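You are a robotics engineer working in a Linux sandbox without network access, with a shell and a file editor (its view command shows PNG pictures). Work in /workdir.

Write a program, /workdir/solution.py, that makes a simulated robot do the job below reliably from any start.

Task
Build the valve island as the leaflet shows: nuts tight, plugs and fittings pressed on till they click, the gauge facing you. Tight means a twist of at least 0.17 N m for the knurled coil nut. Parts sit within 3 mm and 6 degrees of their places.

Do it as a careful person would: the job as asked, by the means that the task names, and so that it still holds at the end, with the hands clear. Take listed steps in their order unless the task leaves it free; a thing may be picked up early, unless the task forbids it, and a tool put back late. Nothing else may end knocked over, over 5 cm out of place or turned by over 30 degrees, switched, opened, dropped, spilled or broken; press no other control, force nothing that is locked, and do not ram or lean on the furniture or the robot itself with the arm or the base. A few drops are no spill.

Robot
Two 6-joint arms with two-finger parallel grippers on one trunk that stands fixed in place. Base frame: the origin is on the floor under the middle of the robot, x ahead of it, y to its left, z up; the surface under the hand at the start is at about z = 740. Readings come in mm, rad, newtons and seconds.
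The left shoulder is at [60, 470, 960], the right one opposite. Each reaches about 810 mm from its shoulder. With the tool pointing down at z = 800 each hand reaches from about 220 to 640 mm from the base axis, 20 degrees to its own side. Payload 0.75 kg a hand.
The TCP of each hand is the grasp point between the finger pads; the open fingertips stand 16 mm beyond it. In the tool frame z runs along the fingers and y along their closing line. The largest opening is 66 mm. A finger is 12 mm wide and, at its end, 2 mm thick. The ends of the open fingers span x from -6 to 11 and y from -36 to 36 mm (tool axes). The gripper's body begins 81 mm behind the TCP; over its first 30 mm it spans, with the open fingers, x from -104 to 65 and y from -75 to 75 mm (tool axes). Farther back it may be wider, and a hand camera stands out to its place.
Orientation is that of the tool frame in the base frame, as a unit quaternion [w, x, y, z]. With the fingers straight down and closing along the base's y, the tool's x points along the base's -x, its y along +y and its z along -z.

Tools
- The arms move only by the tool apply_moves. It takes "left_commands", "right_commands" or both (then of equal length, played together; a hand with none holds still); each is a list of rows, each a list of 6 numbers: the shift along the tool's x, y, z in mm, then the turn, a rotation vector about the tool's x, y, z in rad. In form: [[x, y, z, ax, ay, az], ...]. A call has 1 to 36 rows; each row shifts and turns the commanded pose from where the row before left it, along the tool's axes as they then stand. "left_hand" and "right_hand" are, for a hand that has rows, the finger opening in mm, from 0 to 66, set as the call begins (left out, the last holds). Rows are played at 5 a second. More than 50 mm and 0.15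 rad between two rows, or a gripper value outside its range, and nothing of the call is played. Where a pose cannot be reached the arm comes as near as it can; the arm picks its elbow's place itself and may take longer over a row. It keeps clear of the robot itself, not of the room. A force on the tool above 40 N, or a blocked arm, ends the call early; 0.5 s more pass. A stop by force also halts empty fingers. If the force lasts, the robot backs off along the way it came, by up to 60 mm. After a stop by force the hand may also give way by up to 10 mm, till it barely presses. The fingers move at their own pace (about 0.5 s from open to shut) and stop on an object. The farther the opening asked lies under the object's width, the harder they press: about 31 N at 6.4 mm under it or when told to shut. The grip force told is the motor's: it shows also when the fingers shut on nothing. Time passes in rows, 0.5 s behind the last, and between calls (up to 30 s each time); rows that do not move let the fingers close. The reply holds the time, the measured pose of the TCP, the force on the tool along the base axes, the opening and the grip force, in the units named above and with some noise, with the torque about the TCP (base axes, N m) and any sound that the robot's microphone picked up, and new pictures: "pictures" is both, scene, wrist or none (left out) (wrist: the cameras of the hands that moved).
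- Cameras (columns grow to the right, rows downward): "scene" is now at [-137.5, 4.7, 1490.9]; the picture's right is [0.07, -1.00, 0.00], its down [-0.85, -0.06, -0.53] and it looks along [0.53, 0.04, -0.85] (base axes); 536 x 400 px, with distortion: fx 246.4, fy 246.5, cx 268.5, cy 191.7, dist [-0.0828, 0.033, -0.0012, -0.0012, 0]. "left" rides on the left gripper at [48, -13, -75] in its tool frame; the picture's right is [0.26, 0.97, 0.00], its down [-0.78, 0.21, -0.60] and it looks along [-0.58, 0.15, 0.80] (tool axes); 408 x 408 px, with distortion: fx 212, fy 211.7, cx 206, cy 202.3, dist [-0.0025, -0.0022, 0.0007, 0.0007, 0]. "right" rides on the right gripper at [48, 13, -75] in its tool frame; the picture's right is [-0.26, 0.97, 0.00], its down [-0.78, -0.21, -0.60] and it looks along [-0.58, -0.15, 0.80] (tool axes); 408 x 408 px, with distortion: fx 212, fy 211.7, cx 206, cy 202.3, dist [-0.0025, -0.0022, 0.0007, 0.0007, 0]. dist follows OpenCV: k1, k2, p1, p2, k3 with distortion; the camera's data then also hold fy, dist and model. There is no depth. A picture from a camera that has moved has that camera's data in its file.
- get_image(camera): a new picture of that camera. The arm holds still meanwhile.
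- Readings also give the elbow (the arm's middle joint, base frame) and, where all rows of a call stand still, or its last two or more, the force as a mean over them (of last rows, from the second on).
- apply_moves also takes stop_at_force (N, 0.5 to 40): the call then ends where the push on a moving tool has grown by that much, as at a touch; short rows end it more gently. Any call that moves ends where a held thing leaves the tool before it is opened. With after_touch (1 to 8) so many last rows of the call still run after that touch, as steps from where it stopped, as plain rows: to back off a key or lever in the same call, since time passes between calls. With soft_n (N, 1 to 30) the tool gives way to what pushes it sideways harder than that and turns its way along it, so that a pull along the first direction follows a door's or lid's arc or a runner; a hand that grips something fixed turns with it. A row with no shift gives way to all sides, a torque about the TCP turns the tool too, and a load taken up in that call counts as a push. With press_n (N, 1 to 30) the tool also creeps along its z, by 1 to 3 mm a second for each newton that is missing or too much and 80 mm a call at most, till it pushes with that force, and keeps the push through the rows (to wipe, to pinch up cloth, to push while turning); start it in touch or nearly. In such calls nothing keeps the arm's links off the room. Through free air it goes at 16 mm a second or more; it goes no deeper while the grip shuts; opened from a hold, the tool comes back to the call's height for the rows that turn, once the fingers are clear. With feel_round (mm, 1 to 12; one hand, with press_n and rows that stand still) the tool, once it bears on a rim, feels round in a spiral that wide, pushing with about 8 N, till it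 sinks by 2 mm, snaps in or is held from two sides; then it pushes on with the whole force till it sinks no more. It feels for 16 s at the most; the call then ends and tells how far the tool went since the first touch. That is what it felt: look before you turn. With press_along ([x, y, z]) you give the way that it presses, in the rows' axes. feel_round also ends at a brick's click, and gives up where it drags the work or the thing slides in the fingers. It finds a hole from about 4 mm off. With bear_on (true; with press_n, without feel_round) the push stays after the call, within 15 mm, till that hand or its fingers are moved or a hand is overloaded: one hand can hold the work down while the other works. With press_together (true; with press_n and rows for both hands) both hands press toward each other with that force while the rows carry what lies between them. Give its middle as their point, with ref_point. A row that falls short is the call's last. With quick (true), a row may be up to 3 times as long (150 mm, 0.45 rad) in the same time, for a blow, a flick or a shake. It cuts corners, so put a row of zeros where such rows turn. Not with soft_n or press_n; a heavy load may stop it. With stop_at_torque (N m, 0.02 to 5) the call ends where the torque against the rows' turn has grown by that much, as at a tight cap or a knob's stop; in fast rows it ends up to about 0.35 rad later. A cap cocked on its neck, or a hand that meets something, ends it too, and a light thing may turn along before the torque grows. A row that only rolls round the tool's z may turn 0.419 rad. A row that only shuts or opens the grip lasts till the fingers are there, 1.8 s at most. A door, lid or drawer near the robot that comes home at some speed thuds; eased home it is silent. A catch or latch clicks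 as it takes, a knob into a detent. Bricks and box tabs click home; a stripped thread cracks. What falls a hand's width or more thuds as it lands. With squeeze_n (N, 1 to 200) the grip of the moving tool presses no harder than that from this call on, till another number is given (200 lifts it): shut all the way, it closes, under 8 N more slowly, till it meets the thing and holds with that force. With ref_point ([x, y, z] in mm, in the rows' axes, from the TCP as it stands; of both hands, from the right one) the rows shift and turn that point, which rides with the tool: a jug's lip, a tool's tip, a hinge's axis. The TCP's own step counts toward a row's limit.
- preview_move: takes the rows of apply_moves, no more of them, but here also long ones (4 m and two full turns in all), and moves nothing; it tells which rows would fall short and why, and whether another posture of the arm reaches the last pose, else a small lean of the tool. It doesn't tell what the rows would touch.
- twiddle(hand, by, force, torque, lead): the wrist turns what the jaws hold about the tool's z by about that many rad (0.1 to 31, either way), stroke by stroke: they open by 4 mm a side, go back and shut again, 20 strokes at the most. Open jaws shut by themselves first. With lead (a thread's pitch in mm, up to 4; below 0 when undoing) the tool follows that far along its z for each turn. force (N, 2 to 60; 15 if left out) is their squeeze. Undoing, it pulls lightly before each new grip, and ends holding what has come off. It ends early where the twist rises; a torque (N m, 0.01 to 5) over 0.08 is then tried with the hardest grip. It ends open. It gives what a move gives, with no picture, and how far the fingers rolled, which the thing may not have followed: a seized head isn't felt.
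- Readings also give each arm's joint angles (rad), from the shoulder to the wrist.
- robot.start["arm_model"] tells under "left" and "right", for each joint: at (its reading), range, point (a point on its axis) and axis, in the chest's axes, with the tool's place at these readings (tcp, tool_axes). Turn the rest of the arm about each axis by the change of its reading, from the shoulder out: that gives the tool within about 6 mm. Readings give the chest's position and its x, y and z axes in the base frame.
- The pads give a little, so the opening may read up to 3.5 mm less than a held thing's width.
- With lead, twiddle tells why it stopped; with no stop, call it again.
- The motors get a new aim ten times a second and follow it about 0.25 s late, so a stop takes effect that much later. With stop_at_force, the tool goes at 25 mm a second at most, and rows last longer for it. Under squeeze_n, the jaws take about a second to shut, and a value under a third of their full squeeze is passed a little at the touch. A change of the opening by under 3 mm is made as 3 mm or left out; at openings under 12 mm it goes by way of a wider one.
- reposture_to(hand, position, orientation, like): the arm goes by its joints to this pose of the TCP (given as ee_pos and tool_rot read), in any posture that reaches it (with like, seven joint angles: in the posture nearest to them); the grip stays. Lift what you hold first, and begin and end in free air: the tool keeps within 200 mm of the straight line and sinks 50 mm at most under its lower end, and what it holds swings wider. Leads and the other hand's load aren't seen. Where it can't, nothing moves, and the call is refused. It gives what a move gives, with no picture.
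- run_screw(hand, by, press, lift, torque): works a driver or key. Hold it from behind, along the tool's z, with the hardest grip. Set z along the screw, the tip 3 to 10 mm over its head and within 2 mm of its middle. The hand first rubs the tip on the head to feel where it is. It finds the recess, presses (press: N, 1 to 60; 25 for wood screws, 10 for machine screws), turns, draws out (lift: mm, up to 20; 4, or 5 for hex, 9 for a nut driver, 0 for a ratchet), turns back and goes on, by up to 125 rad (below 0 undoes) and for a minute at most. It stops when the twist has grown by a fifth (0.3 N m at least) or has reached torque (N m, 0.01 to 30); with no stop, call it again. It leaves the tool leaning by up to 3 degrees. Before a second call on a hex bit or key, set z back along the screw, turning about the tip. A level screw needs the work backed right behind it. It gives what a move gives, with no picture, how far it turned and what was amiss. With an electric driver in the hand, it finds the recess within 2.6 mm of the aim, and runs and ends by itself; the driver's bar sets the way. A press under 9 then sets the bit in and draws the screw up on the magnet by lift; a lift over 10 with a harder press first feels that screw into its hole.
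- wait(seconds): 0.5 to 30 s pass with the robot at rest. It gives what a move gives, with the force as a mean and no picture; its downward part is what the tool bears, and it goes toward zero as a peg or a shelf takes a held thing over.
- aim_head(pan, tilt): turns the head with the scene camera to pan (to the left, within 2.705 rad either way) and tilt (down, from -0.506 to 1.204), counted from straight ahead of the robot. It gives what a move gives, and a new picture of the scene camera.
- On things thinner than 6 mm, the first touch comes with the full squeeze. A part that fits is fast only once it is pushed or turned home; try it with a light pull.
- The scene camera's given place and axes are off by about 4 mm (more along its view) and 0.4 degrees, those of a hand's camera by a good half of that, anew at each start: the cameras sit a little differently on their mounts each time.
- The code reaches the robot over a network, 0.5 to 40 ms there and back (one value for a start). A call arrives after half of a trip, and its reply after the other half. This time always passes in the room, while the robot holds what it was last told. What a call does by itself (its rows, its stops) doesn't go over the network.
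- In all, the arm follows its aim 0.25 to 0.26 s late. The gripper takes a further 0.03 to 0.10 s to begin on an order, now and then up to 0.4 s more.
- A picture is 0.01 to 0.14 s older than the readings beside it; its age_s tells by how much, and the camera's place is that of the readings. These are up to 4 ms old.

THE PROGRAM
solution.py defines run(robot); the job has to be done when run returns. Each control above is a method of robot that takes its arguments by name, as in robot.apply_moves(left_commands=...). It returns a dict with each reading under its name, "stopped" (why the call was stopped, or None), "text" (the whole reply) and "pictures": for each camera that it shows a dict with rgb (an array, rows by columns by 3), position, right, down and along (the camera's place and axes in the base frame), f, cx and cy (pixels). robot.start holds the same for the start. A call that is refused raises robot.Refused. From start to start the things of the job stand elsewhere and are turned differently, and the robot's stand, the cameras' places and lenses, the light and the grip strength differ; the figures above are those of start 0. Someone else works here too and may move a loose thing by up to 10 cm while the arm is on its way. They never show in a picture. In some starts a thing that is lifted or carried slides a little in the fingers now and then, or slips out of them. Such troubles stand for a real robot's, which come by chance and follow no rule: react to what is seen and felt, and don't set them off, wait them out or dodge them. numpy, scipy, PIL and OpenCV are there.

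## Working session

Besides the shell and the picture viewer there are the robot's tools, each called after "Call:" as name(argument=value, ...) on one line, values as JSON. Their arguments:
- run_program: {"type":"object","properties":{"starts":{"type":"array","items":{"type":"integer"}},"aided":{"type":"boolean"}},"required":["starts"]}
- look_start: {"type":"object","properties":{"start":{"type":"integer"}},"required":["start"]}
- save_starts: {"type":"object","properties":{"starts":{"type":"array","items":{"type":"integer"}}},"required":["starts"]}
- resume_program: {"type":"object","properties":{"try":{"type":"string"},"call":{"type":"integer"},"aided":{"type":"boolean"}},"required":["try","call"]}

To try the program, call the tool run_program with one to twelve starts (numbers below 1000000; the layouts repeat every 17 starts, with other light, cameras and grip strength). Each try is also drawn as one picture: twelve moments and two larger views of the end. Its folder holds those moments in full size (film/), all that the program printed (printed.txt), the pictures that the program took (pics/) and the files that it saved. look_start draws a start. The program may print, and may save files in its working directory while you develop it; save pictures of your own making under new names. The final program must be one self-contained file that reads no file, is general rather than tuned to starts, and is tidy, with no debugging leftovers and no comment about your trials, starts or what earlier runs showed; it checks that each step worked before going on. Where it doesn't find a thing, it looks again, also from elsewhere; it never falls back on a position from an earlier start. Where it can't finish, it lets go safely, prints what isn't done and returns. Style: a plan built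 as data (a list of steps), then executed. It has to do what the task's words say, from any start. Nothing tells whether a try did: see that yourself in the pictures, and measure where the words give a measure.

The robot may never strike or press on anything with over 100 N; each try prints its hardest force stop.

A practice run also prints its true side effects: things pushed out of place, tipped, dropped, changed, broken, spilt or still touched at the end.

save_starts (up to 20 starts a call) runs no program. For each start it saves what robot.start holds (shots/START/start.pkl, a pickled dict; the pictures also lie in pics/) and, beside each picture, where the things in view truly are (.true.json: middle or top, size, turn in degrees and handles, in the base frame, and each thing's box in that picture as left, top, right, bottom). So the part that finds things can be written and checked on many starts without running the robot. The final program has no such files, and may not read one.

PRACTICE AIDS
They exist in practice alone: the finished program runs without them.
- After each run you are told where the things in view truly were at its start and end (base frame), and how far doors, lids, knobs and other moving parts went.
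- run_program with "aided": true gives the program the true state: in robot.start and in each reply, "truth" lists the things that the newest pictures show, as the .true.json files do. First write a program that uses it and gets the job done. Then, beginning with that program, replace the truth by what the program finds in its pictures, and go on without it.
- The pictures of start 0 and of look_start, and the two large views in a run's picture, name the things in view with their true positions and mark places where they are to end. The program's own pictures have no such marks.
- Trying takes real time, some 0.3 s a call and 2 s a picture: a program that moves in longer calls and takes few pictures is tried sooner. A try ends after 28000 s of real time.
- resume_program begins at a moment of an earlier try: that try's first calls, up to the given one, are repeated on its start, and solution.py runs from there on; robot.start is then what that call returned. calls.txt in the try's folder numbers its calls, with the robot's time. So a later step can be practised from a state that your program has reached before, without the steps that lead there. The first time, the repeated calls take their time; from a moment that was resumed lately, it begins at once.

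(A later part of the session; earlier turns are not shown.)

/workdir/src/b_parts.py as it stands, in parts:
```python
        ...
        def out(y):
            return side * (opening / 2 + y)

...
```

```bash
cd /workdir && cat src/h_run.py dev/dbg.py dev/build.py dev/rv.py dev/sub.py dev/lib.py
```

```text
# ---------------------------------------------------------------- the plan

# A step acts on a named part of some kind, whose place is given on another part or on the manifold.
Step = namedtuple("Step", "action name kind base place")


def leaflet():
    """The steps of the leaflet, in its order."""
    plan = [Step("fit", f"{colour} valve", f"{colour} valve", None, shift(POST_X, y)) for colour, y in STATIONS.items()]
    plan += [Step("fit", f"{colour} coil", "coil", f"{colour} valve", shift(z=VALVE_TOP)) for colour in STATIONS]
    plan += [Step(action, f"{colour} nut", "nut", f"{colour} valve", shift(z=COIL_TOP))
             for colour in STATIONS for action in ("fit", "tighten")]
    plan += [Step("fit", f"{colour} plug", "plug", f"{colour} coil", shift(TAB_X - POST_X + 0.5, 0, LEDGE_TOP - VALVE_TOP - 0.4))
             for colour in STATIONS]
    plan += [Step("fit", f"{port} {kind}", kind, None, shift(*PORTS[port], PORT_TOP - 11))
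             for port, kind in (("rear left", "silencer"), ("front left", "silencer"),
                                ("front right", "elbow"), ("rear right", "gauge"))]
    return plan


def run(robot):
    plan, worker = leaflet(), Worker(robot)
    try:
        worker.survey(["block"] + [step.kind for step in plan if step.action == "fit"])
        while plan:
            worker.carry_out(plan[0])
            plan.pop(0)
    except Trouble as trouble:
        print(f"Stopped: {trouble}.")
        print("Not done: " + ", ".join(f"{step.action} {step.name}" for step in plan) + ".")
    else:
        print("The valve island is built.")
    worker.retire()
# ---- development harness
import pickle,time,os,traceback
np.set_printoptions(precision=2,suppress=True,linewidth=220)
DEG=np.array([1,1,1,57.3,57.3,57.3])
OUT=open('out.txt','w');CALLS=[0,0,0.0];VIEWS=[];LOG=[]
def note(*a):
    print(f'[{CALLS[0]} p{CALLS[1]} t{CALLS[2]:.0f} c{time.process_time():.0f}]',*[float(x) if isinstance(x,np.floating) else x for x in a],file=OUT,flush=True)
_call=Link.call
def _logged(self,tool,**k):
    before=self.reading;r=_call(self,tool,**k);CALLS[0]+=1;CALLS[2]=r.get('t',CALLS[2])
    if r.get('pictures'): CALLS[1]+=1
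    if tool=='wait':
        mv=[np.array(r[a+'_ee_pos'])-before[a+'_ee_pos'] for a in ('left','right')];mv=max(mv,key=norm)
        if norm(mv)>0.5: note('  settle',mv)
    extra=[l for l in r.get('text','').splitlines() if not l.startswith(('left','right','chest','head','t:','stops so','picture'))]
    if (extra and tool=='apply_moves') or r.get('stopped'): note('  >>',tool,r.get('stopped'),extra)
    LOG.append((tool,k,{a:b for a,b in r.items() if a!='pictures'}));return r
Link.call=_logged
_view=Arm.view
def _viewed(self,picture=None):
    v=_view(self,picture)
    w=WORKER[0]
    if picture is None and w.bench:
        VIEWS.append(dict(n=CALLS[1],call=CALLS[0],arm=self.name,pic={k:x for k,x in dict(rgb=v.rgb.astype('u1'),f=v.focal[0],fy=v.focal[1],cx=v.centre[0],cy=v.centre[1],dist=v.dist).items()},
            pose=v.pose,tool=self.pose,opening=self.opening,M=w.bench.pose,things=[(t.kind,t.pose) for t in w.bench.things if t is not w.load],
            fitted={k:p for k,(p,_) in w.bench.fitted.items()},load=w.load and (w.load.kind,w.held)))
    return v
Arm.view=_viewed
WORKER=[None]
_init=Worker.__init__
def _made(self,robot): WORKER[0]=self;_init(self,robot)
Worker.__init__=_made
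def _state(w):
    b=w.bench
    return dict(calls=list(CALLS),arms=[{k:v for k,v in a.__dict__.items() if k!='link'} for a in w.arms],arm=w.arm and w.arm.name,M=b.pose,bare=np.packbits(b.bare>0),
        things=[(t.kind,t.pose) for t in b.things],missing=list(b.missing),fitted={k:p for k,(p,_) in b.fitted.items()})
_carry=Worker.carry_out
def _carried(self,step):
    pickle.dump(_state(self),open(f'state_{step.action}_{step.name.replace(" ","_")}.pkl','wb'));note('=====',step.action,step.name)
    if STOP_AT and step.name==STOP_AT: raise Trouble('dev stop')
    return _carry(self,step)
Worker.carry_out=_carried
_tinit=Trouble.__init__
def _troubled(self,*a): _tinit(self,*a);note('  trouble raised:',str(a[0])[:150])
Trouble.__init__=_troubled
_take_in=Bench.take_in
def _taken(self,v):
    if not v.hiding:
        VIEWS.append(dict(n=CALLS[1],call=CALLS[0],arm='scene',pic=dict(rgb=v.rgb.astype('u1'),f=v.focal[0],fy=v.focal[1],cx=v.centre[0],cy=v.centre[1],dist=v.dist),pose=v.pose,M=self.pose,
            things=[(t.kind,t.pose) for t in self.things],fitted={k:p for k,(p,_) in self.fitted.items()},load=None))
    else: VIEWS[-1].update(pose=v.pose,tool=v.hiding[0][1])
    return _take_in(self,v)
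Bench.take_in=_taken
RESUME,STOP_AT=None,None
_run=run
def _resumed(robot):
    st=pickle.load(open(RESUME,'rb'));CALLS[:]=st['calls']
    w=Worker.__new__(Worker);WORKER[0]=w;w.link=Link(robot);w.arms=[]
    for d in st['arms']:
        a=Arm.__new__(Arm);a.__dict__.update(d);a.link=w.link;w.arms.append(a)
    w.arm=next((a for a in w.arms if a.name==st['arm']),None);w.load=w.held=w.width=w.route=None
    b=w.bench=Bench(st['M'],st['missing']);b.bare=np.unpackbits(st['bare']).reshape(b.bare.shape).copy();b.things=[Thing(*t) for t in st['things']]
    plan=leaflet();kinds={s.name:s.kind for s in plan}
    for k,p in st['fitted'].items(): b.build_in(k,kinds[k],p)
    first=[f'state_{s.action}_{s.name.replace(" ","_")}.pkl' for s in plan].index(os.path.basename(RESUME))
    try:
        for s in plan[first:]: w.carry_out(s)
    except Trouble as e: print('Stopped',e)
    w.retire()
def run(robot):
    try: (_resumed if RESUME else _run)(robot)
    except Exception: note(traceback.format_exc());print('CRASH')
    finally:
        note('END');pickle.dump(VIEWS,open('views.pkl','wb'));pickle.dump(LOG,open('log.pkl','wb'))
import sys,glob,re
# build.py [final | NAME=value ...]: concatenates src/*.py (and the dev harness) into solution.py
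s=''.join(open(f).read() for f in sorted(glob.glob('/workdir/src/[a-z]_*.py')))
if sys.argv[1:]==['final']:
    s=re.sub(r'^ *note\(.*\n','',s,flags=re.M)
else:
    s+='\n\n'+open('/workdir/dev/dbg.py').read()
    for a in sys.argv[1:]:
        if '=' in a: k,v=a.split('=');s+=f'{k}={v!r}\n'
        else: s+=open(a).read()
compile(s,'solution.py','exec')
open('/workdir/solution.py','w').write(s)
exec(open('/workdir/dev/sv.py').read())
import os
QUIET=[False]
def note(*a):
    if not QUIET[0]: print(*a)
DEG=np.array([1,1,1,57.3,57.3,57.3])
KIND_OF={s.name:s.kind for s in leaflet()}
_c={}
def load(run):
    if run not in _c: _c[run]={v['n']:v for v in pickle.load(open(f'/workdir/runs/{run}/views.pkl','rb'))}
    return _c[run]
def restore(run,n):
    d=load(run)[n];v=View(d['pic'],d['pose'],[(finger_shape(round(d['opening'],1)),d['tool'])] if 'tool' in d else [])
    b=Bench(d['M'],[]);b.things=[Thing(*t) for t in d['things']]
    for k,p in d['fitted'].items(): b.build_in(k,KIND_OF[k],p)
    b.take_in(v)
    return d,v,b
def nearest(d,b):
    return min(b.things,key=lambda t:norm((t.middle-apply(d['tool'],PAD))[:2]))
import re
def lines(run,pat):
    out=[]
    for l in open(f'/workdir/runs/{run}/out.txt'):
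        m=re.match(r'\[(\d+) p(\d+) t\d+ c\d+\]\s+(.*)',l)
        if m and re.search(pat,m[3]): out.append((int(m[2]),m[3]))
    return out
STEPS={s.name:s for s in leaflet()}
def seat_of(b,name):
    s=STEPS[name];return b.pose@(b.fitted[s.base][0] if s.base else np.eye(4))@s.place
def reg(v,b,others=()):
    s=fit(v,b.island,b.pose,(3,3,3,1.5,1.5,1.5),[*v.hiding,*others],(7,5,4,3,2,2,2),frame(apply(v.pose,(0,0,130))))
    v.pose=b.pose@inv(s.pose)@v.pose
    return s
def state(run,step):
    st=pickle.load(open(f'/workdir/runs/{run}/state_{step.replace(" ","_")}.pkl','rb'));arms=[]
    for d in st['arms']:
        a=Arm.__new__(Arm);a.__dict__.update(d);arms.append(a)
    b=Bench(st['M'],st['missing']);b.bare=np.unpackbits(st['bare']).reshape(b.bare.shape).copy();b.things=[Thing(*t) for t in st['things']]
    for k,p in st['fitted'].items(): b.build_in(k,KIND_OF[k],p)
    return b,arms
def sub(p,*pairs):
    p='/workdir/'+p;s=open(p).read()
    for a,b in zip(pairs[::2],pairs[1::2]):
        assert s.count(a)==1,(p,a,s.count(a))
        s=s.replace(a,b)
    open(p,'w').write(s)
def between(p,a,b,new):
    p='/workdir/'+p;s=open(p).read();i=s.index(a);j=s.index(b,i) if b else len(s)
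    open(p,'w').write(s[:i]+new+s[j:])
import sys,json,pickle,glob,time
sys.path.insert(0,'/workdir/dev')
for f in sorted(glob.glob('/workdir/src/[a-z]_*.py')):
    exec(compile(open(f).read(),f,'exec'))
np.set_printoptions(precision=2,suppress=True,linewidth=200)
from util import loadpic,sheet
def overlay(view,bodies,others=(),s=3,crop=None,flip=True,label=''):
    im=cv2.resize(view.rgb.astype('u1')[...,::-1],None,fx=s,fy=s,interpolation=cv2.INTER_CUBIC)
    allp=[]
    for k,(shape,pose) in enumerate(bodies):
        pts,tan,ex,_=visible_edges(view,shape,pose,list(others)+[b for j,b in enumerate(bodies) if j!=k])
        if not len(pts): continue
        px=view.project(apply(pose,pts)); allp.append(px)
        for (u,v),e in zip(px,ex):
            cv2.circle(im,(int(((u+.5)*s-.5)*16),int(((v+.5)*s-.5)*16)),12,(0,0,255) if np.abs(e).sum()>0 else (255,0,255),-1,cv2.LINE_AA,4)
    if crop is not None and allp:
        a=np.vstack(allp);lo=np.maximum(a.min(0)-crop,0)*s;hi=(a.max(0)+crop)*s
        im=im[int(lo[1]):int(hi[1]),int(lo[0]):int(hi[0])]
    if flip and view.rgb.shape[0]==view.rgb.shape[1]: im=im[::-1,::-1]
    im=im.copy()
    cv2.putText(im,label,(3,14),0,0.5,(255,0,0),1)
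    return im
```

Call:
run_program(starts=[0,1,2,3])

```text
start 0: the program ran to its end; ended at 1752 s after 953 calls; force stops 0; side effects: none; picture: runs/025_start0/film.png
truly, at the start (base frame, mm): blue valve middle [379.0, 102.0, 753.0], turned -88.0 degrees; solenoid coil middle [624.0, 258.0, 755.0], turned -58.0 degrees; green valve middle [394.0, 237.0, 753.0], turned -106.0 degrees; solenoid coil middle [471.0, 71.0, 755.0], turned -78.0 degrees; red valve middle [377.0, 147.0, 753.0], turned -90.0 degrees; solenoid coil middle [585.0, 139.0, 755.0], turned -113.0 degrees; knurled coil nut middle [397.0, -220.0, 748.0], turned 121.0 degrees; coil plug middle [464.0, -199.0, 754.0], turned -125.0 degrees; knurled coil nut middle [477.0, -314.0, 748.0], turned 72.0 degrees; coil plug middle [527.0, -311.0, 754.0], turned -113.0 degrees; knurled coil nut middle [445.0, -249.0, 748.0], turned 88.0 degrees; coil plug middle [499.0, -247.0, 754.0], turned -75.0 degrees; bronze silencer middle [605.0, -250.0, 770.0], turned -68.0 degrees; bronze silencer middle [631.0, -315.0, 770.0], turned -68.0 degrees; stem elbow middle [660.0, -235.0, 765.0], turned -68.0 degrees; pressure gauge middle [683.0, -294.0, 778.0], turned -68.0 degrees
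truly, at the end (base frame, mm): blue valve middle [577.0, 3.0, 781.0], turned -90.0 degrees; solenoid coil middle [576.0, -107.0, 809.0], turned -90.0 degrees; green valve middle [577.0, -52.0, 781.0], turned -90.0 degrees; solenoid coil middle [576.0, 2.0, 809.0], turned -89.0 degrees; red valve middle [577.0, -107.0, 781.0], turned -90.0 degrees; solenoid coil middle [576.0, -52.0, 809.0], turned -90.0 degrees; knurled coil nut middle [591.0, -108.0, 832.0], turned 24.0 degrees; coil plug middle [553.0, 2.0, 819.0], turned -92.0 degrees; knurled coil nut middle [591.0, -53.0, 832.0], turned 168.0 degrees; coil plug middle [553.0, -52.0, 819.0], turned -91.0 degrees; knurled coil nut middle [591.0, 3.0, 832.0], turned 16.0 degrees; coil plug middle [553.0, -107.0, 819.0], turned -91.0 degrees; bronze silencer middle [599.0, 52.0, 791.0], turned 135.0 degrees; bronze silencer middle [555.0, 53.0, 791.0], turned -10.0 degrees; stem elbow middle [551.0, -164.0, 786.0], turned -90.0 degrees; pressure gauge middle [603.0, -157.0, 800.0], turned -90.0 degrees
The valve island is built.

start 1: the program ran to its end; ended at 1756 s after 944 calls; force stops 0; side effects: none; picture: runs/025_start1/film.png
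truly, at the start (base frame, mm): blue valve middle [479.0, 92.0, 753.0], turned -80.0 degrees; solenoid coil middle [474.0, 220.0, 755.0], turned -80.0 degrees; green valve middle [445.0, 284.0, 753.0], turned -108.0 degrees; solenoid coil middle [658.0, 199.0, 755.0], turned -123.0 degrees; red valve middle [363.0, 74.0, 753.0], turned -112.0 degrees; solenoid coil middle [565.0, 182.0, 755.0], turned -72.0 degrees; knurled coil nut middle [472.0, -158.0, 748.0], turned 124.0 degrees; coil plug middle [407.0, -117.0, 754.0], turned -52.0 degrees; knurled coil nut middle [432.0, -252.0, 748.0], turned 54.0 degrees; coil plug middle [483.0, -305.0, 754.0], turned -85.0 degrees; knurled coil nut middle [407.0, -354.0, 748.0], turned 116.0 degrees; coil plug middle [517.0, -249.0, 754.0], turned -80.0 degrees; bronze silencer middle [599.0, -267.0, 770.0], turned -69.0 degrees; bronze silencer middle [624.0, -332.0, 770.0], turned -69.0 degrees; stem elbow middle [654.0, -253.0, 765.0], turned -69.0 degrees; pressure gauge middle [676.0, -313.0, 778.0], turned -69.0 degrees
truly, at the end (base frame, mm): blue valve middle [577.0, 2.0, 781.0], turned -91.0 degrees; solenoid coil middle [576.0, -53.0, 809.0], turned -91.0 degrees; green valve middle [577.0, -53.0, 781.0], turned -90.0 degrees; solenoid coil middle [576.0, -107.0, 809.0], turned -90.0 degrees; red valve middle [577.0, -107.0, 781.0], turned -90.0 degrees; solenoid coil middle [576.0, 3.0, 809.0], turned -88.0 degrees; knurled coil nut middle [591.0, 2.0, 832.0], turned -156.0 degrees; coil plug middle [553.0, -52.0, 819.0], turned -90.0 degrees; knurled coil nut middle [591.0, -52.0, 832.0], turned -28.0 degrees; coil plug middle [553.0, -107.0, 819.0], turned -90.0 degrees; knurled coil nut middle [591.0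, -108.0, 832.0], turned 34.0 degrees; coil plug middle [553.0, 2.0, 819.0], turned -91.0 degrees; bronze silencer middle [599.0, 52.0, 791.0], turned -79.0 degrees; bronze silencer middle [555.0, 53.0, 791.0], turned 0.0 degrees; stem elbow middle [551.0, -164.0, 786.0], turned -90.0 degrees; pressure gauge middle [603.0, -158.0, 800.0], turned -90.0 degrees
The valve island is built.

start 2: the program ran to its end; ended at 1786 s after 971 calls; force stops 0; side effects: none; picture: runs/025_start2/film.png
truly, at the start (base frame, mm): blue valve middle [419.0, 15.0, 753.0], turned -58.0 degrees; solenoid coil middle [527.0, 276.0, 755.0], turned -90.0 degrees; green valve middle [389.0, 201.0, 753.0], turned -118.0 degrees; solenoid coil middle [605.0, 221.0, 755.0], turned -75.0 degrees; red valve middle [516.0, 142.0, 753.0], turned -86.0 degrees; solenoid coil middle [632.0, 133.0, 755.0], turned -102.0 degrees; knurled coil nut middle [394.0, -216.0, 748.0], turned 88.0 degrees; coil plug middle [486.0, -152.0, 754.0], turned -125.0 degrees; knurled coil nut middle [403.0, -320.0, 748.0], turned 118.0 degrees; coil plug middle [555.0, -302.0, 754.0], turned -80.0 degrees; knurled coil nut middle [475.0, -272.0, 748.0], turned 98.0 degrees; coil plug middle [468.0, -365.0, 754.0], turned -104.0 degrees; bronze silencer middle [612.0, -246.0, 770.0], turned -89.0 degrees; bronze silencer middle [613.0, -316.0, 770.0], turned -89.0 degrees; stem elbow middle [668.0, -252.0, 765.0], turned -89.0 degrees; pressure gauge middle [669.0, -315.0, 778.0], turned -89.0 degrees
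truly, at the end (base frame, mm): blue valve middle [577.0, 2.0, 781.0], turned -90.0 degrees; solenoid coil middle [576.0, -52.0, 809.0], turned -89.0 degrees; green valve middle [577.0, -53.0, 781.0], turned -90.0 degrees; solenoid coil middle [575.0, 3.0, 809.0], turned -90.0 degrees; red valve middle [577.0, -107.0, 781.0], turned -90.0 degrees; solenoid coil middle [575.0, -107.0, 809.0], turned -90.0 degrees; knurled coil nut middle [591.0, -53.0, 832.0], turned -2.0 degrees; coil plug middle [553.0, 3.0, 819.0], turned -91.0 degrees; knurled coil nut middle [591.0, -108.0, 832.0], turned 39.0 degrees; coil plug middle [553.0, -107.0, 819.0], turned -90.0 degrees; knurled coil nut middle [591.0, 2.0, 832.0], turned -165.0 degrees; coil plug middle [553.0, -52.0, 819.0], turned -91.0 degrees; bronze silencer middle [599.0, 53.0, 791.0], turned 117.0 degrees; bronze silencer middle [555.0, 53.0, 791.0], turned -30.0 degrees; stem elbow middle [551.0, -164.0, 786.0], turned -90.0 degrees; pressure gauge middle [603.0, -157.0, 800.0], turned -90.0 degrees
The valve island is built.

start 3: the program ran to its end; ended at 1906 s after 1027 calls; force stops 0; side effects: none; picture: runs/025_start3/film.png
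truly, at the start (base frame, mm): blue valve middle [383.0, 26.0, 753.0], turned -115.0 degrees; solenoid coil middle [689.0, 267.0, 755.0], turned -82.0 degrees; green valve middle [468.0, 277.0, 753.0], turned -51.0 degrees; solenoid coil middle [456.0, 115.0, 755.0], turned -74.0 degrees; red valve middle [406.0, 195.0, 753.0], turned -94.0 degrees; solenoid coil middle [547.0, 165.0, 755.0], turned -100.0 degrees; knurled coil nut middle [484.0, -156.0, 748.0], turned 126.0 degrees; coil plug middle [503.0, -238.0, 754.0], turned -84.0 degrees; knurled coil nut middle [404.0, -191.0, 748.0], turned 69.0 degrees; coil plug middle [568.0, -267.0, 754.0], turned -103.0 degrees; knurled coil nut middle [470.0, -318.0, 748.0], turned 117.0 degrees; coil plug middle [563.0, -358.0, 754.0], turned -55.0 degrees; bronze silencer middle [650.0, -256.0, 770.0], turned -102.0 degrees; bronze silencer middle [636.0, -324.0, 770.0], turned -102.0 degrees; stem elbow middle [704.0, -274.0, 765.0], turned -102.0 degrees; pressure gauge middle [690.0, -336.0, 778.0], turned -102.0 degrees
truly, at the end (base frame, mm): blue valve middle [577.0, 3.0, 781.0], turned -90.0 degrees; solenoid coil middle [575.0, -107.0, 809.0], turned -90.0 degrees; green valve middle [577.0, -52.0, 781.0], turned -90.0 degrees; solenoid coil middle [576.0, 3.0, 809.0], turned -91.0 degrees; red valve middle [577.0, -107.0, 781.0], turned -90.0 degrees; solenoid coil middle [575.0, -52.0, 809.0], turned -90.0 degrees; knurled coil nut middle [591.0, 3.0, 832.0], turned -165.0 degrees; coil plug middle [553.0, -52.0, 819.0], turned -90.0 degrees; knurled coil nut middle [591.0, -52.0, 832.0], turned -24.0 degrees; coil plug middle [553.0, 3.0, 819.0], turned -89.0 degrees; knurled coil nut middle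 [591.0, -107.0, 832.0], turned 38.0 degrees; coil plug middle [553.0, -107.0, 819.0], turned -90.0 degrees; bronze silencer middle [555.0, 53.0, 791.0], turned -60.0 degrees; bronze silencer middle [599.0, 53.0, 791.0], turned -118.0 degrees; stem elbow middle [551.0, -164.0, 786.0], turned -90.0 degrees; pressure gauge middle [603.0, -157.0, 800.0], turned -90.0 degrees
The valve island is built.
```

```bash
cd /workdir && cat > dev/sum.sh <<'E'
#!/bin/bash
# sum.sh NNN : troubles in each run
for d in /workdir/runs/$1_start*; do echo "## $(basename $d): $(tail -1 $d/out.txt)"; grep -E "TROUBLE|Traceback|Error|lost .*XX|fell|thud|pop|crack|left the tool|stopped" $d/out.txt | grep -v "   low" | cut -c1-200 | head -${2:-25}; done
E
chmod +x dev/sum.sh; dev/sum.sh 025; for s in 0 1 2 3; do grep -c settle runs/025_start$s/out.txt; done; grep -h inspect runs/025_start0/out.txt | cut -c1-140 | grep -v nut
```

```text
## 025_start0: [953 p110 t1752 c48] END
[477 p59 t861 c28]   >> apply_moves stopped in row 3 (left hand): the torque grew by the amount asked; the commanded pose is now the measured one ['stopped in row 3 (left hand): the torque grew by the
[482 p59 t867 c28]   >> apply_moves stopped in row 4 (left hand): the torque grew by the amount asked; the commanded pose is now the measured one ['stopped in row 4 (left hand): the torque grew by the
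[603 p69 t1145 c32]   >> apply_moves stopped in row 5 (right hand): the torque grew by the amount asked; the commanded pose is now the measured one ['stopped in row 5 (right hand): the torque grew by 
[608 p69 t1151 c32]   >> apply_moves stopped in row 5 (right hand): the torque grew by the amount asked; the commanded pose is now the measured one ['stopped in row 5 (right hand): the torque grew by 
[721 p79 t1393 c36]   >> apply_moves stopped in row 4 (right hand): the torque grew by the amount asked; the commanded pose is now the measured one ['stopped in row 4 (right hand): the torque grew by 
[726 p79 t1400 c36]   >> apply_moves stopped in row 5 (right hand): the torque grew by the amount asked; the commanded pose is now the measured one ['stopped in row 5 (right hand): the torque grew by 
## 025_start1: [944 p112 t1756 c52] END
[148 p24 t251 c18] TROUBLE the red valve is not where it was
[478 p60 t881 c33]   >> apply_moves stopped in row 3 (right hand): the torque grew by the amount asked; the commanded pose is now the measured one ['stopped in row 3 (right hand): the torque grew by t
[486 p61 t889 c33]   >> apply_moves stopped in row 4 (right hand): the torque grew by the amount asked; the commanded pose is now the measured one ['stopped in row 4 (right hand): the torque grew by t
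[599 p71 t1157 c37]   >> apply_moves stopped in row 3 (right hand): the torque grew by the amount asked; the commanded pose is now the measured one ['stopped in row 3 (right hand): the torque grew by 
[604 p71 t1163 c37]   >> apply_moves stopped in row 3 (right hand): the torque grew by the amount asked; the commanded pose is now the measured one ['stopped in row 3 (right hand): the torque grew by 
[717 p81 t1406 c42]   >> apply_moves stopped in row 3 (right hand): the torque grew by the amount asked; the commanded pose is now the measured one ['stopped in row 3 (right hand): the torque grew by 
[722 p81 t1412 c42]   >> apply_moves stopped in row 3 (right hand): the torque grew by the amount asked; the commanded pose is now the measured one ['stopped in row 3 (right hand): the torque grew by 
## 025_start2: [971 p113 t1786 c52] END
[94 p17 t159 c13] TROUBLE the green valve is not where it was
[480 p60 t871 c30]   >> apply_moves stopped in row 10 (left hand): the torque grew by the amount asked; the commanded pose is now the measured one ['stopped in row 10 (left hand): the torque grew by t
[485 p60 t878 c30]   >> apply_moves stopped in row 4 (left hand): the torque grew by the amount asked; the commanded pose is now the measured one ['stopped in row 4 (left hand): the torque grew by the
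[598 p70 t1135 c34] TROUBLE the fingers have missed the green nut
[613 p71 t1169 c35]   >> apply_moves stopped in row 15 (right hand): the torque grew by the amount asked; the commanded pose is now the measured one ['stopped in row 15 (right hand): the torque grew b
[618 p71 t1177 c35] TROUBLE the fingers have missed the green nut
[627 p72 t1187 c35]   >> apply_moves stopped in row 3 (right hand): the torque grew by the amount asked; the commanded pose is now the measured one ['stopped in row 3 (right hand): the torque grew by 
[632 p72 t1193 c35]   >> apply_moves stopped in row 3 (right hand): the torque grew by the amount asked; the commanded pose is now the measured one ['stopped in row 3 (right hand): the torque grew by 
[745 p82 t1438 c40]   >> apply_moves stopped in row 3 (right hand): the torque grew by the amount asked; the commanded pose is now the measured one ['stopped in row 3 (right hand): the torque grew by 
[750 p82 t1444 c40]   >> apply_moves stopped in row 3 (right hand): the torque grew by the amount asked; the commanded pose is now the measured one ['stopped in row 3 (right hand): the torque grew by 
## 025_start3: [1027 p119 t1906 c66] END
[178 p26 t300 c17]   >> apply_moves stopped in row 7 (right hand): the held thing left the tool; the commanded pose is now the measured one ['stopped in row 7 (right hand): the held thing left the too
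[178 p26 t300 c17]   trouble raised: the right arm was stopped: stopped in row 7 (right hand): the held thing left the tool; the commanded pose is now the measured one
[178 p26 t300 c17] TROUBLE the right arm was stopped: stopped in row 7 (right hand): the held thing left the tool; the commanded pose is now the measured one
[545 p67 t1015 c45]   >> apply_moves stopped in row 11 (left hand): the torque grew by the amount asked; the commanded pose is now the measured one ['stopped in row 11 (left hand): the torque grew by 
[550 p67 t1022 c45]   >> apply_moves stopped in row 4 (left hand): the torque grew by the amount asked; the commanded pose is now the measured one ['stopped in row 4 (left hand): the torque grew by th
[644 p76 t1214 c49] TROUBLE the fingers have missed the green nut
[677 p78 t1287 c50]   >> apply_moves stopped in row 7 (right hand): the torque grew by the amount asked; the commanded pose is now the measured one ['stopped in row 7 (right hand): the torque grew by 
[682 p78 t1293 c50]   >> apply_moves stopped in row 3 (right hand): the torque grew by the amount asked; the commanded pose is now the measured one ['stopped in row 3 (right hand): the torque grew by 
[795 p88 t1541 c54]   >> apply_moves stopped in row 3 (right hand): the torque grew by the amount asked; the commanded pose is now the measured one ['stopped in row 3 (right hand): the torque grew by 
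[800 p88 t1547 c54]   >> apply_moves stopped in row 3 (right hand): the torque grew by the amount asked; the commanded pose is now the measured one ['stopped in row 3 (right hand): the torque grew by 
30
39
40
36
[89 p16 t146 c11]   inspect blue valve 0.95 212 [ 0.18  0.31 -0.23 -0.03  0.09 -0.11]
[145 p23 t237 c14]   inspect green valve 1.0 196 [ 0.65  0.02 -0.58  0.06  0.2  -0.29]
[203 p30 t328 c17]   inspect red valve 0.99 175 [-0.14  0.62 -0.26  0.49  0.4   0.23]
[237 p35 t381 c18]   inspect blue coil 1.0 162 [-0.22 -0.33 -0.24  0.4   0.42 -0.5 ]
[291 p42 t466 c21]   inspect green coil 1.0 181 [ 0.46  0.27  1.23  0.05 -0.25 -0.24]
[345 p49 t551 c24]   inspect red coil 0.96 198 [-0.1   0.27 -0.08 -0.21  0.12 -0.3 ]
[767 p84 t1467 c39]   inspect blue plug 0.78 124 [ 0.65 -0.5  -0.23  0.74 -1.14  0.2 ]
[793 p88 t1505 c40]   inspect green plug 0.78 113 [-0.21  0.31  0.36  0.48 -0.44 -0.24]
[820 p92 t1544 c42]   inspect red plug 0.9 130 [-0.24  0.05  0.15  0.36 -0.21 -0.06]
[865 p98 t1618 c44]   inspect rear left silencer 0.86 59 [ 0.11 -0.19 -1.38  0.19 -0.14  0.  ]
[895 p102 t1663 c46]   inspect front left silencer 0.99 70 [ 0.15  0.12 -0.72 -0.18  0.02  0.  ]
[924 p106 t1709 c47]   inspect front right elbow 1.0 64 [ 0.03 -0.3   0.33 -0.07  0.03  0.1 ]
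[951 p110 t1748 c48]   inspect rear right gauge 0.93 119 [-0.01 -0.14 -0.49  0.25  0.12  0.15]
```

View /workdir/runs/025_start0/film.png

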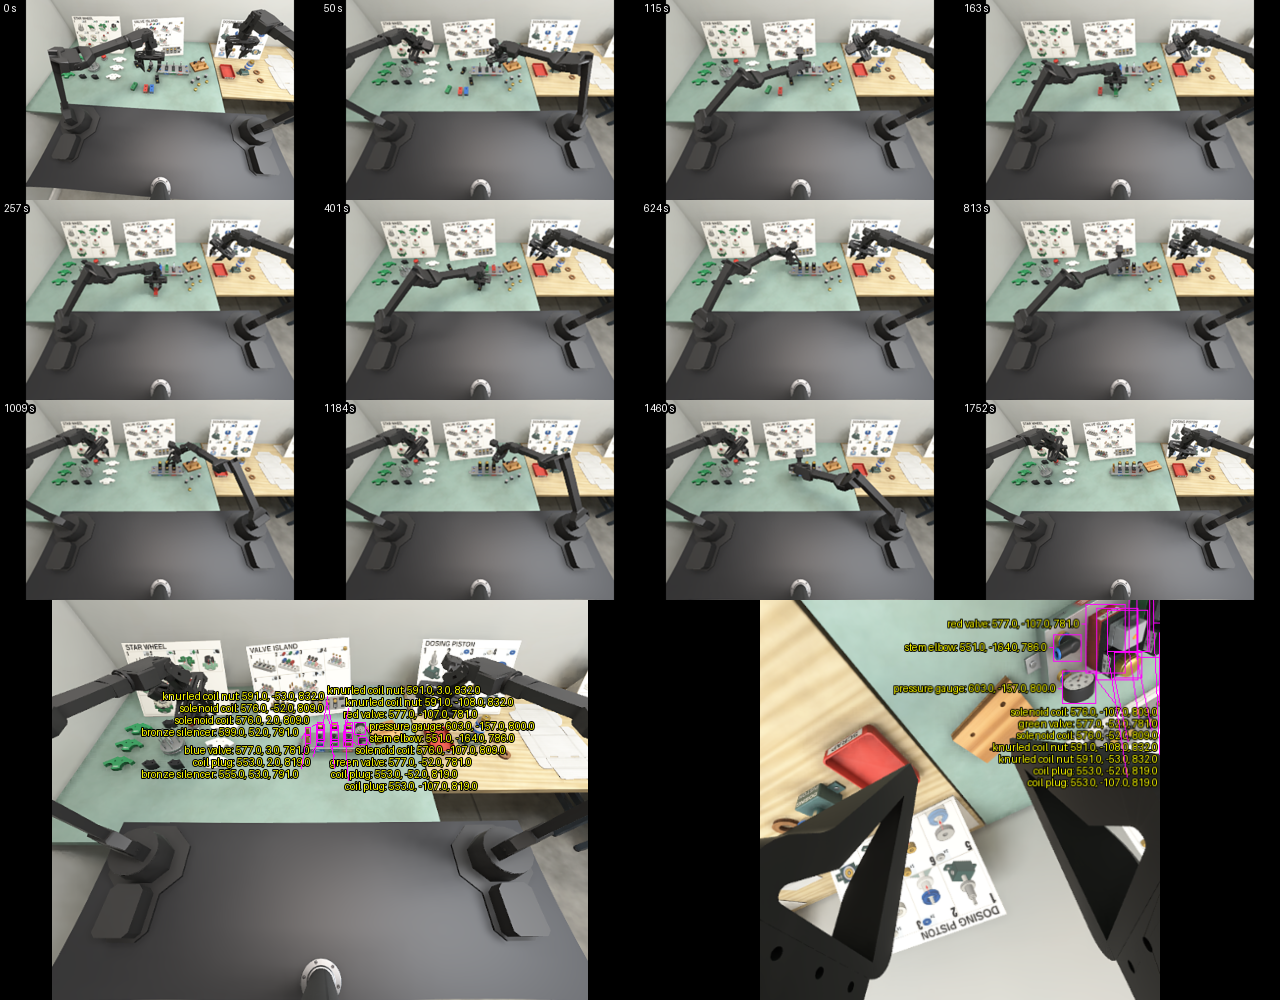

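Call:
run_program(starts=[4,5,6,7,8,9,10])

```text
start 4: the program ran to its end; ended at 1799 s after 965 calls; force stops 0; side effects: none; picture: runs/026_start4/film.png
truly, at the start (base frame, mm): blue valve middle [374.0, 10.0, 753.0], turned -128.0 degrees; solenoid coil middle [591.0, 266.0, 755.0], turned -89.0 degrees; green valve middle [503.0, 253.0, 753.0], turned -68.0 degrees; solenoid coil middle [508.0, 173.0, 755.0], turned -102.0 degrees; red valve middle [455.0, 107.0, 753.0], turned -123.0 degrees; solenoid coil middle [623.0, 109.0, 755.0], turned -96.0 degrees; knurled coil nut middle [418.0, -127.0, 748.0], turned 110.0 degrees; coil plug middle [491.0, -116.0, 754.0], turned -75.0 degrees; knurled coil nut middle [331.0, -194.0, 748.0], turned 72.0 degrees; coil plug middle [431.0, -287.0, 754.0], turned -97.0 degrees; knurled coil nut middle [434.0, -229.0, 748.0], turned 86.0 degrees; coil plug middle [469.0, -334.0, 754.0], turned -104.0 degrees; bronze silencer middle [593.0, -284.0, 770.0], turned -76.0 degrees; bronze silencer middle [610.0, -352.0, 770.0], turned -76.0 degrees; stem elbow middle [649.0, -277.0, 765.0], turned -76.0 degrees; pressure gauge middle [664.0, -338.0, 778.0], turned -76.0 degrees
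truly, at the end (base frame, mm): blue valve middle [577.0, 2.0, 781.0], turned -90.0 degrees; solenoid coil middle [576.0, -107.0, 809.0], turned -90.0 degrees; green valve middle [577.0, -53.0, 781.0], turned -90.0 degrees; solenoid coil middle [575.0, -52.0, 809.0], turned -89.0 degrees; red valve middle [577.0, -107.0, 781.0], turned -90.0 degrees; solenoid coil middle [575.0, 3.0, 809.0], turned -91.0 degrees; knurled coil nut middle [591.0, 3.0, 832.0], turned -9.0 degrees; coil plug middle [553.0, 3.0, 819.0], turned -88.0 degrees; knurled coil nut middle [591.0, -108.0, 832.0], turned -32.0 degrees; coil plug middle [553.0, -107.0, 819.0], turned -92.0 degrees; knurled coil nut middle [591.0, -53.0, 832.0], turned -176.0 degrees; coil plug middle [553.0, -53.0, 819.0], turned -90.0 degrees; bronze silencer middle [599.0, 53.0, 791.0], turned -94.0 degrees; bronze silencer middle [555.0, 52.0, 791.0], turned -2.0 degrees; stem elbow middle [551.0, -164.0, 786.0], turned -90.0 degrees; pressure gauge middle [603.0, -157.0, 800.0], turned -90.0 degrees
The valve island is built.

start 5: the program ran to its end; ended at 1847 s after 961 calls; force stops 0; side effects: none; picture: runs/026_start5/film.png
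truly, at the start (base frame, mm): blue valve middle [459.0, 32.0, 753.0], turned -69.0 degrees; solenoid coil middle [490.0, 156.0, 755.0], turned -94.0 degrees; green valve middle [428.0, 271.0, 753.0], turned -73.0 degrees; solenoid coil middle [573.0, 197.0, 755.0], turned -98.0 degrees; red valve middle [383.0, 186.0, 753.0], turned -59.0 degrees; solenoid coil middle [656.0, 132.0, 755.0], turned -61.0 degrees; knurled coil nut middle [376.0, -116.0, 748.0], turned 70.0 degrees; coil plug middle [475.0, -119.0, 754.0], turned -102.0 degrees; knurled coil nut middle [482.0, -242.0, 748.0], turned 77.0 degrees; coil plug middle [401.0, -268.0, 754.0], turned -91.0 degrees; knurled coil nut middle [433.0, -349.0, 748.0], turned 109.0 degrees; coil plug middle [491.0, -351.0, 754.0], turned -71.0 degrees; bronze silencer middle [656.0, -246.0, 770.0], turned -124.0 degrees; bronze silencer middle [617.0, -305.0, 770.0], turned -124.0 degrees; stem elbow middle [699.0, -283.0, 765.0], turned -124.0 degrees; pressure gauge middle [663.0, -336.0, 778.0], turned -124.0 degrees
truly, at the end (base frame, mm): blue valve middle [577.0, 3.0, 781.0], turned -88.0 degrees; solenoid coil middle [576.0, 3.0, 809.0], turned -88.0 degrees; green valve middle [577.0, -52.0, 781.0], turned -90.0 degrees; solenoid coil middle [575.0, -53.0, 809.0], turned -91.0 degrees; red valve middle [577.0, -108.0, 781.0], turned -91.0 degrees; solenoid coil middle [576.0, -107.0, 809.0], turned -90.0 degrees; knurled coil nut middle [591.0, -53.0, 832.0], turned -31.0 degrees; coil plug middle [553.0, 2.0, 819.0], turned -91.0 degrees; knurled coil nut middle [591.0, 3.0, 832.0], turned 165.0 degrees; coil plug middle [553.0, -107.0, 819.0], turned -91.0 degrees; knurled coil nut middle [591.0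, -108.0, 832.0], turned -143.0 degrees; coil plug middle [553.0, -52.0, 819.0], turned -90.0 degrees; bronze silencer middle [555.0, 53.0, 791.0], turned -92.0 degrees; bronze silencer middle [599.0, 53.0, 791.0], turned -115.0 degrees; stem elbow middle [551.0, -164.0, 786.0], turned -90.0 degrees; pressure gauge middle [603.0, -158.0, 800.0], turned -90.0 degrees
The valve island is built.

start 6: the program ran to its end; ended at 1822 s after 966 calls; force stops 0; side effects: none; picture: runs/026_start6/film.png
truly, at the start (base frame, mm): blue valve middle [449.0, 54.0, 753.0], turned -120.0 degrees; solenoid coil middle [624.0, 271.0, 755.0], turned -61.0 degrees; green valve middle [476.0, 256.0, 753.0], turned -106.0 degrees; solenoid coil middle [639.0, 197.0, 755.0], turned -111.0 degrees; red valve middle [371.0, 165.0, 753.0], turned -118.0 degrees; solenoid coil middle [668.0, 98.0, 755.0], turned -85.0 degrees; knurled coil nut middle [415.0, -223.0, 748.0], turned 95.0 degrees; coil plug middle [488.0, -228.0, 754.0], turned -116.0 degrees; knurled coil nut middle [452.0, -285.0, 748.0], turned 94.0 degrees; coil plug middle [511.0, -304.0, 754.0], turned -57.0 degrees; knurled coil nut middle [372.0, -282.0, 748.0], turned 127.0 degrees; coil plug middle [439.0, -370.0, 754.0], turned -84.0 degrees; bronze silencer middle [587.0, -273.0, 770.0], turned -91.0 degrees; bronze silencer middle [586.0, -343.0, 770.0], turned -91.0 degrees; stem elbow middle [643.0, -281.0, 765.0], turned -91.0 degrees; pressure gauge middle [642.0, -344.0, 778.0], turned -91.0 degrees
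truly, at the end (base frame, mm): blue valve middle [577.0, 3.0, 781.0], turned -90.0 degrees; solenoid coil middle [576.0, 2.0, 809.0], turned -90.0 degrees; green valve middle [577.0, -53.0, 781.0], turned -90.0 degrees; solenoid coil middle [576.0, -52.0, 809.0], turned -89.0 degrees; red valve middle [577.0, -108.0, 781.0], turned -90.0 degrees; solenoid coil middle [576.0, -107.0, 809.0], turned -90.0 degrees; knurled coil nut middle [591.0, -53.0, 832.0], turned 4.0 degrees; coil plug middle [553.0, 2.0, 819.0], turned -91.0 degrees; knurled coil nut middle [591.0, 3.0, 832.0], turned 23.0 degrees; coil plug middle [553.0, -53.0, 819.0], turned -89.0 degrees; knurled coil nut middle [591.0, -108.0, 832.0], turned 37.0 degrees; coil plug middle [553.0, -107.0, 819.0], turned -91.0 degrees; bronze silencer middle [555.0, 52.0, 791.0], turned -28.0 degrees; bronze silencer middle [599.0, 52.0, 791.0], turned -95.0 degrees; stem elbow middle [551.0, -164.0, 786.0], turned -90.0 degrees; pressure gauge middle [603.0, -158.0, 800.0], turned -90.0 degrees
The valve island is built.

start 7: the program ran to its end; ended at 1822 s after 954 calls; force stops 0; side effects: none; picture: runs/026_start7/film.png
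truly, at the start (base frame, mm): blue valve middle [430.0, 25.0, 753.0], turned -83.0 degrees; solenoid coil middle [628.0, 265.0, 755.0], turned -72.0 degrees; green valve middle [382.0, 176.0, 753.0], turned -85.0 degrees; solenoid coil middle [612.0, 192.0, 755.0], turned -94.0 degrees; red valve middle [500.0, 217.0, 753.0], turned -96.0 degrees; solenoid coil middle [488.0, 115.0, 755.0], turned -70.0 degrees; knurled coil nut middle [480.0, -104.0, 748.0], turned 77.0 degrees; coil plug middle [488.0, -199.0, 754.0], turned -86.0 degrees; knurled coil nut middle [342.0, -260.0, 748.0], turned 102.0 degrees; coil plug middle [522.0, -252.0, 754.0], turned -100.0 degrees; knurled coil nut middle [381.0, -308.0, 748.0], turned 81.0 degrees; coil plug middle [465.0, -291.0, 754.0], turned -67.0 degrees; bronze silencer middle [607.0, -261.0, 770.0], turned -85.0 degrees; bronze silencer middle [614.0, -331.0, 770.0], turned -85.0 degrees; stem elbow middle [664.0, -263.0, 765.0], turned -85.0 degrees; pressure gauge middle [669.0, -326.0, 778.0], turned -85.0 degrees
truly, at the end (base frame, mm): blue valve middle [577.0, 2.0, 781.0], turned -90.0 degrees; solenoid coil middle [576.0, -107.0, 809.0], turned -90.0 degrees; green valve middle [577.0, -52.0, 781.0], turned -90.0 degrees; solenoid coil middle [576.0, -52.0, 809.0], turned -90.0 degrees; red valve middle [577.0, -107.0, 781.0], turned -90.0 degrees; solenoid coil middle [576.0, 3.0, 809.0], turned -88.0 degrees; knurled coil nut middle [591.0, 2.0, 832.0], turned 148.0 degrees; coil plug middle [553.0, 2.0, 819.0], turned -89.0 degrees; knurled coil nut middle [591.0, -108.0, 832.0], turned -42.0 degrees; coil plug middle [553.0, -52.0, 819.0], turned -91.0 degrees; knurled coil nut middle [591.0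, -52.0, 832.0], turned -1.0 degrees; coil plug middle [553.0, -107.0, 819.0], turned -91.0 degrees; bronze silencer middle [599.0, 52.0, 791.0], turned -119.0 degrees; bronze silencer middle [555.0, 53.0, 791.0], turned -20.0 degrees; stem elbow middle [551.0, -164.0, 786.0], turned -90.0 degrees; pressure gauge middle [603.0, -157.0, 800.0], turned -90.0 degrees
The valve island is built.

start 8: the program ran to its end; ended at 1810 s after 938 calls; force stops 0; side effects: none; picture: runs/026_start8/film.png
truly, at the start (base frame, mm): blue valve middle [364.0, 35.0, 753.0], turned -54.0 degrees; solenoid coil middle [555.0, 278.0, 755.0], turned -76.0 degrees; green valve middle [358.0, 142.0, 753.0], turned -111.0 degrees; solenoid coil middle [487.0, 212.0, 755.0], turned -120.0 degrees; red valve middle [465.0, 85.0, 753.0], turned -68.0 degrees; solenoid coil middle [613.0, 147.0, 755.0], turned -77.0 degrees; knurled coil nut middle [352.0, -140.0, 748.0], turned 128.0 degrees; coil plug middle [459.0, -149.0, 754.0], turned -116.0 degrees; knurled coil nut middle [469.0, -246.0, 748.0], turned 64.0 degrees; coil plug middle [451.0, -319.0, 754.0], turned -93.0 degrees; knurled coil nut middle [352.0, -349.0, 748.0], turned 92.0 degrees; coil plug middle [419.0, -249.0, 754.0], turned -69.0 degrees; bronze silencer middle [594.0, -273.0, 770.0], turned -65.0 degrees; bronze silencer middle [623.0, -336.0, 770.0], turned -65.0 degrees; stem elbow middle [647.0, -255.0, 765.0], turned -65.0 degrees; pressure gauge middle [674.0, -313.0, 778.0], turned -65.0 degrees
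truly, at the end (base frame, mm): blue valve middle [577.0, 2.0, 781.0], turned -90.0 degrees; solenoid coil middle [575.0, -107.0, 809.0], turned -90.0 degrees; green valve middle [577.0, -53.0, 781.0], turned -91.0 degrees; solenoid coil middle [576.0, -52.0, 809.0], turned -90.0 degrees; red valve middle [577.0, -108.0, 781.0], turned -90.0 degrees; solenoid coil middle [576.0, 3.0, 809.0], turned -91.0 degrees; knurled coil nut middle [591.0, -53.0, 832.0], turned 29.0 degrees; coil plug middle [553.0, 3.0, 819.0], turned -91.0 degrees; knurled coil nut middle [591.0, 3.0, 832.0], turned -5.0 degrees; coil plug middle [553.0, -52.0, 819.0], turned -90.0 degrees; knurled coil nut middle [591.0, -108.0, 832.0], turned -1.0 degrees; coil plug middle [553.0, -107.0, 819.0], turned -91.0 degrees; bronze silencer middle [599.0, 53.0, 791.0], turned -114.0 degrees; bronze silencer middle [555.0, 52.0, 791.0], turned 11.0 degrees; stem elbow middle [551.0, -164.0, 786.0], turned -90.0 degrees; pressure gauge middle [603.0, -157.0, 800.0], turned -90.0 degrees
The valve island is built.

start 9: the program ran to its end; ended at 1914 s after 1036 calls; force stops 0; side effects: none; picture: runs/026_start9/film.png
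truly, at the start (base frame, mm): blue valve middle [503.0, 101.0, 753.0], turned -129.0 degrees; solenoid coil middle [578.0, 281.0, 755.0], turned -88.0 degrees; green valve middle [449.0, 271.0, 753.0], turned -99.0 degrees; solenoid coil middle [595.0, 210.0, 755.0], turned -98.0 degrees; red valve middle [398.0, 83.0, 753.0], turned -100.0 degrees; solenoid coil middle [596.0, 143.0, 755.0], turned -87.0 degrees; knurled coil nut middle [369.0, -194.0, 748.0], turned 90.0 degrees; coil plug middle [426.0, -195.0, 754.0], turned -111.0 degrees; knurled coil nut middle [425.0, -276.0, 748.0], turned 99.0 degrees; coil plug middle [502.0, -287.0, 754.0], turned -98.0 degrees; knurled coil nut middle [415.0, -334.0, 748.0], turned 92.0 degrees; coil plug middle [549.0, -338.0, 754.0], turned -78.0 degrees; bronze silencer middle [626.0, -264.0, 770.0], turned -99.0 degrees; bronze silencer middle [615.0, -333.0, 770.0], turned -99.0 degrees; stem elbow middle [680.0, -280.0, 765.0], turned -99.0 degrees; pressure gauge middle [670.0, -342.0, 778.0], turned -99.0 degrees
truly, at the end (base frame, mm): blue valve middle [577.0, 3.0, 781.0], turned -89.0 degrees; solenoid coil middle [576.0, -52.0, 809.0], turned -89.0 degrees; green valve middle [577.0, -52.0, 781.0], turned -90.0 degrees; solenoid coil middle [575.0, -107.0, 809.0], turned -91.0 degrees; red valve middle [577.0, -107.0, 781.0], turned -91.0 degrees; solenoid coil middle [575.0, 3.0, 809.0], turned -90.0 degrees; knurled coil nut middle [591.0, -52.0, 832.0], turned -11.0 degrees; coil plug middle [553.0, 3.0, 819.0], turned -90.0 degrees; knurled coil nut middle [591.0, 3.0, 832.0], turned 17.0 degrees; coil plug middle [553.0, -52.0, 819.0], turned -90.0 degrees; knurled coil nut middle [591.0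, -107.0, 832.0], turned 1.0 degrees; coil plug middle [553.0, -107.0, 819.0], turned -90.0 degrees; bronze silencer middle [555.0, 53.0, 791.0], turned -48.0 degrees; bronze silencer middle [599.0, 53.0, 791.0], turned -83.0 degrees; stem elbow middle [551.0, -164.0, 786.0], turned -90.0 degrees; pressure gauge middle [603.0, -157.0, 800.0], turned -90.0 degrees
The valve island is built.

start 10: the program ran to its end; ended at 1806 s after 954 calls; force stops 0; side effects: none; picture: runs/026_start10/film.png
truly, at the start (base frame, mm): blue valve middle [480.0, 66.0, 753.0], turned -90.0 degrees; solenoid coil middle [647.0, 250.0, 755.0], turned -115.0 degrees; green valve middle [443.0, 274.0, 753.0], turned -81.0 degrees; solenoid coil middle [636.0, 185.0, 755.0], turned -73.0 degrees; red valve middle [381.0, 144.0, 753.0], turned -73.0 degrees; solenoid coil middle [533.0, 135.0, 755.0], turned -111.0 degrees; knurled coil nut middle [457.0, -147.0, 748.0], turned 101.0 degrees; coil plug middle [517.0, -222.0, 754.0], turned -60.0 degrees; knurled coil nut middle [375.0, -177.0, 748.0], turned 85.0 degrees; coil plug middle [437.0, -264.0, 754.0], turned -68.0 degrees; knurled coil nut middle [385.0, -301.0, 748.0], turned 106.0 degrees; coil plug middle [461.0, -321.0, 754.0], turned -95.0 degrees; bronze silencer middle [606.0, -263.0, 770.0], turned -60.0 degrees; bronze silencer middle [641.0, -324.0, 770.0], turned -60.0 degrees; stem elbow middle [658.0, -241.0, 765.0], turned -60.0 degrees; pressure gauge middle [689.0, -296.0, 778.0], turned -60.0 degrees
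truly, at the end (base frame, mm): blue valve middle [577.0, 3.0, 781.0], turned -89.0 degrees; solenoid coil middle [576.0, -107.0, 809.0], turned -90.0 degrees; green valve middle [577.0, -52.0, 781.0], turned -91.0 degrees; solenoid coil middle [575.0, -52.0, 809.0], turned -90.0 degrees; red valve middle [577.0, -107.0, 781.0], turned -91.0 degrees; solenoid coil middle [576.0, 3.0, 809.0], turned -91.0 degrees; knurled coil nut middle [591.0, 3.0, 832.0], turned 178.0 degrees; coil plug middle [553.0, -52.0, 819.0], turned -91.0 degrees; knurled coil nut middle [591.0, -52.0, 832.0], turned -4.0 degrees; coil plug middle [553.0, -107.0, 819.0], turned -91.0 degrees; knurled coil nut middle [591.0, -107.0, 832.0], turned 20.0 degrees; coil plug middle [553.0, 3.0, 819.0], turned -89.0 degrees; bronze silencer middle [599.0, 53.0, 791.0], turned 139.0 degrees; bronze silencer middle [555.0, 53.0, 791.0], turned 0.0 degrees; stem elbow middle [551.0, -164.0, 786.0], turned -90.0 degrees; pressure gauge middle [603.0, -157.0, 800.0], turned -90.0 degrees
The valve island is built.
```

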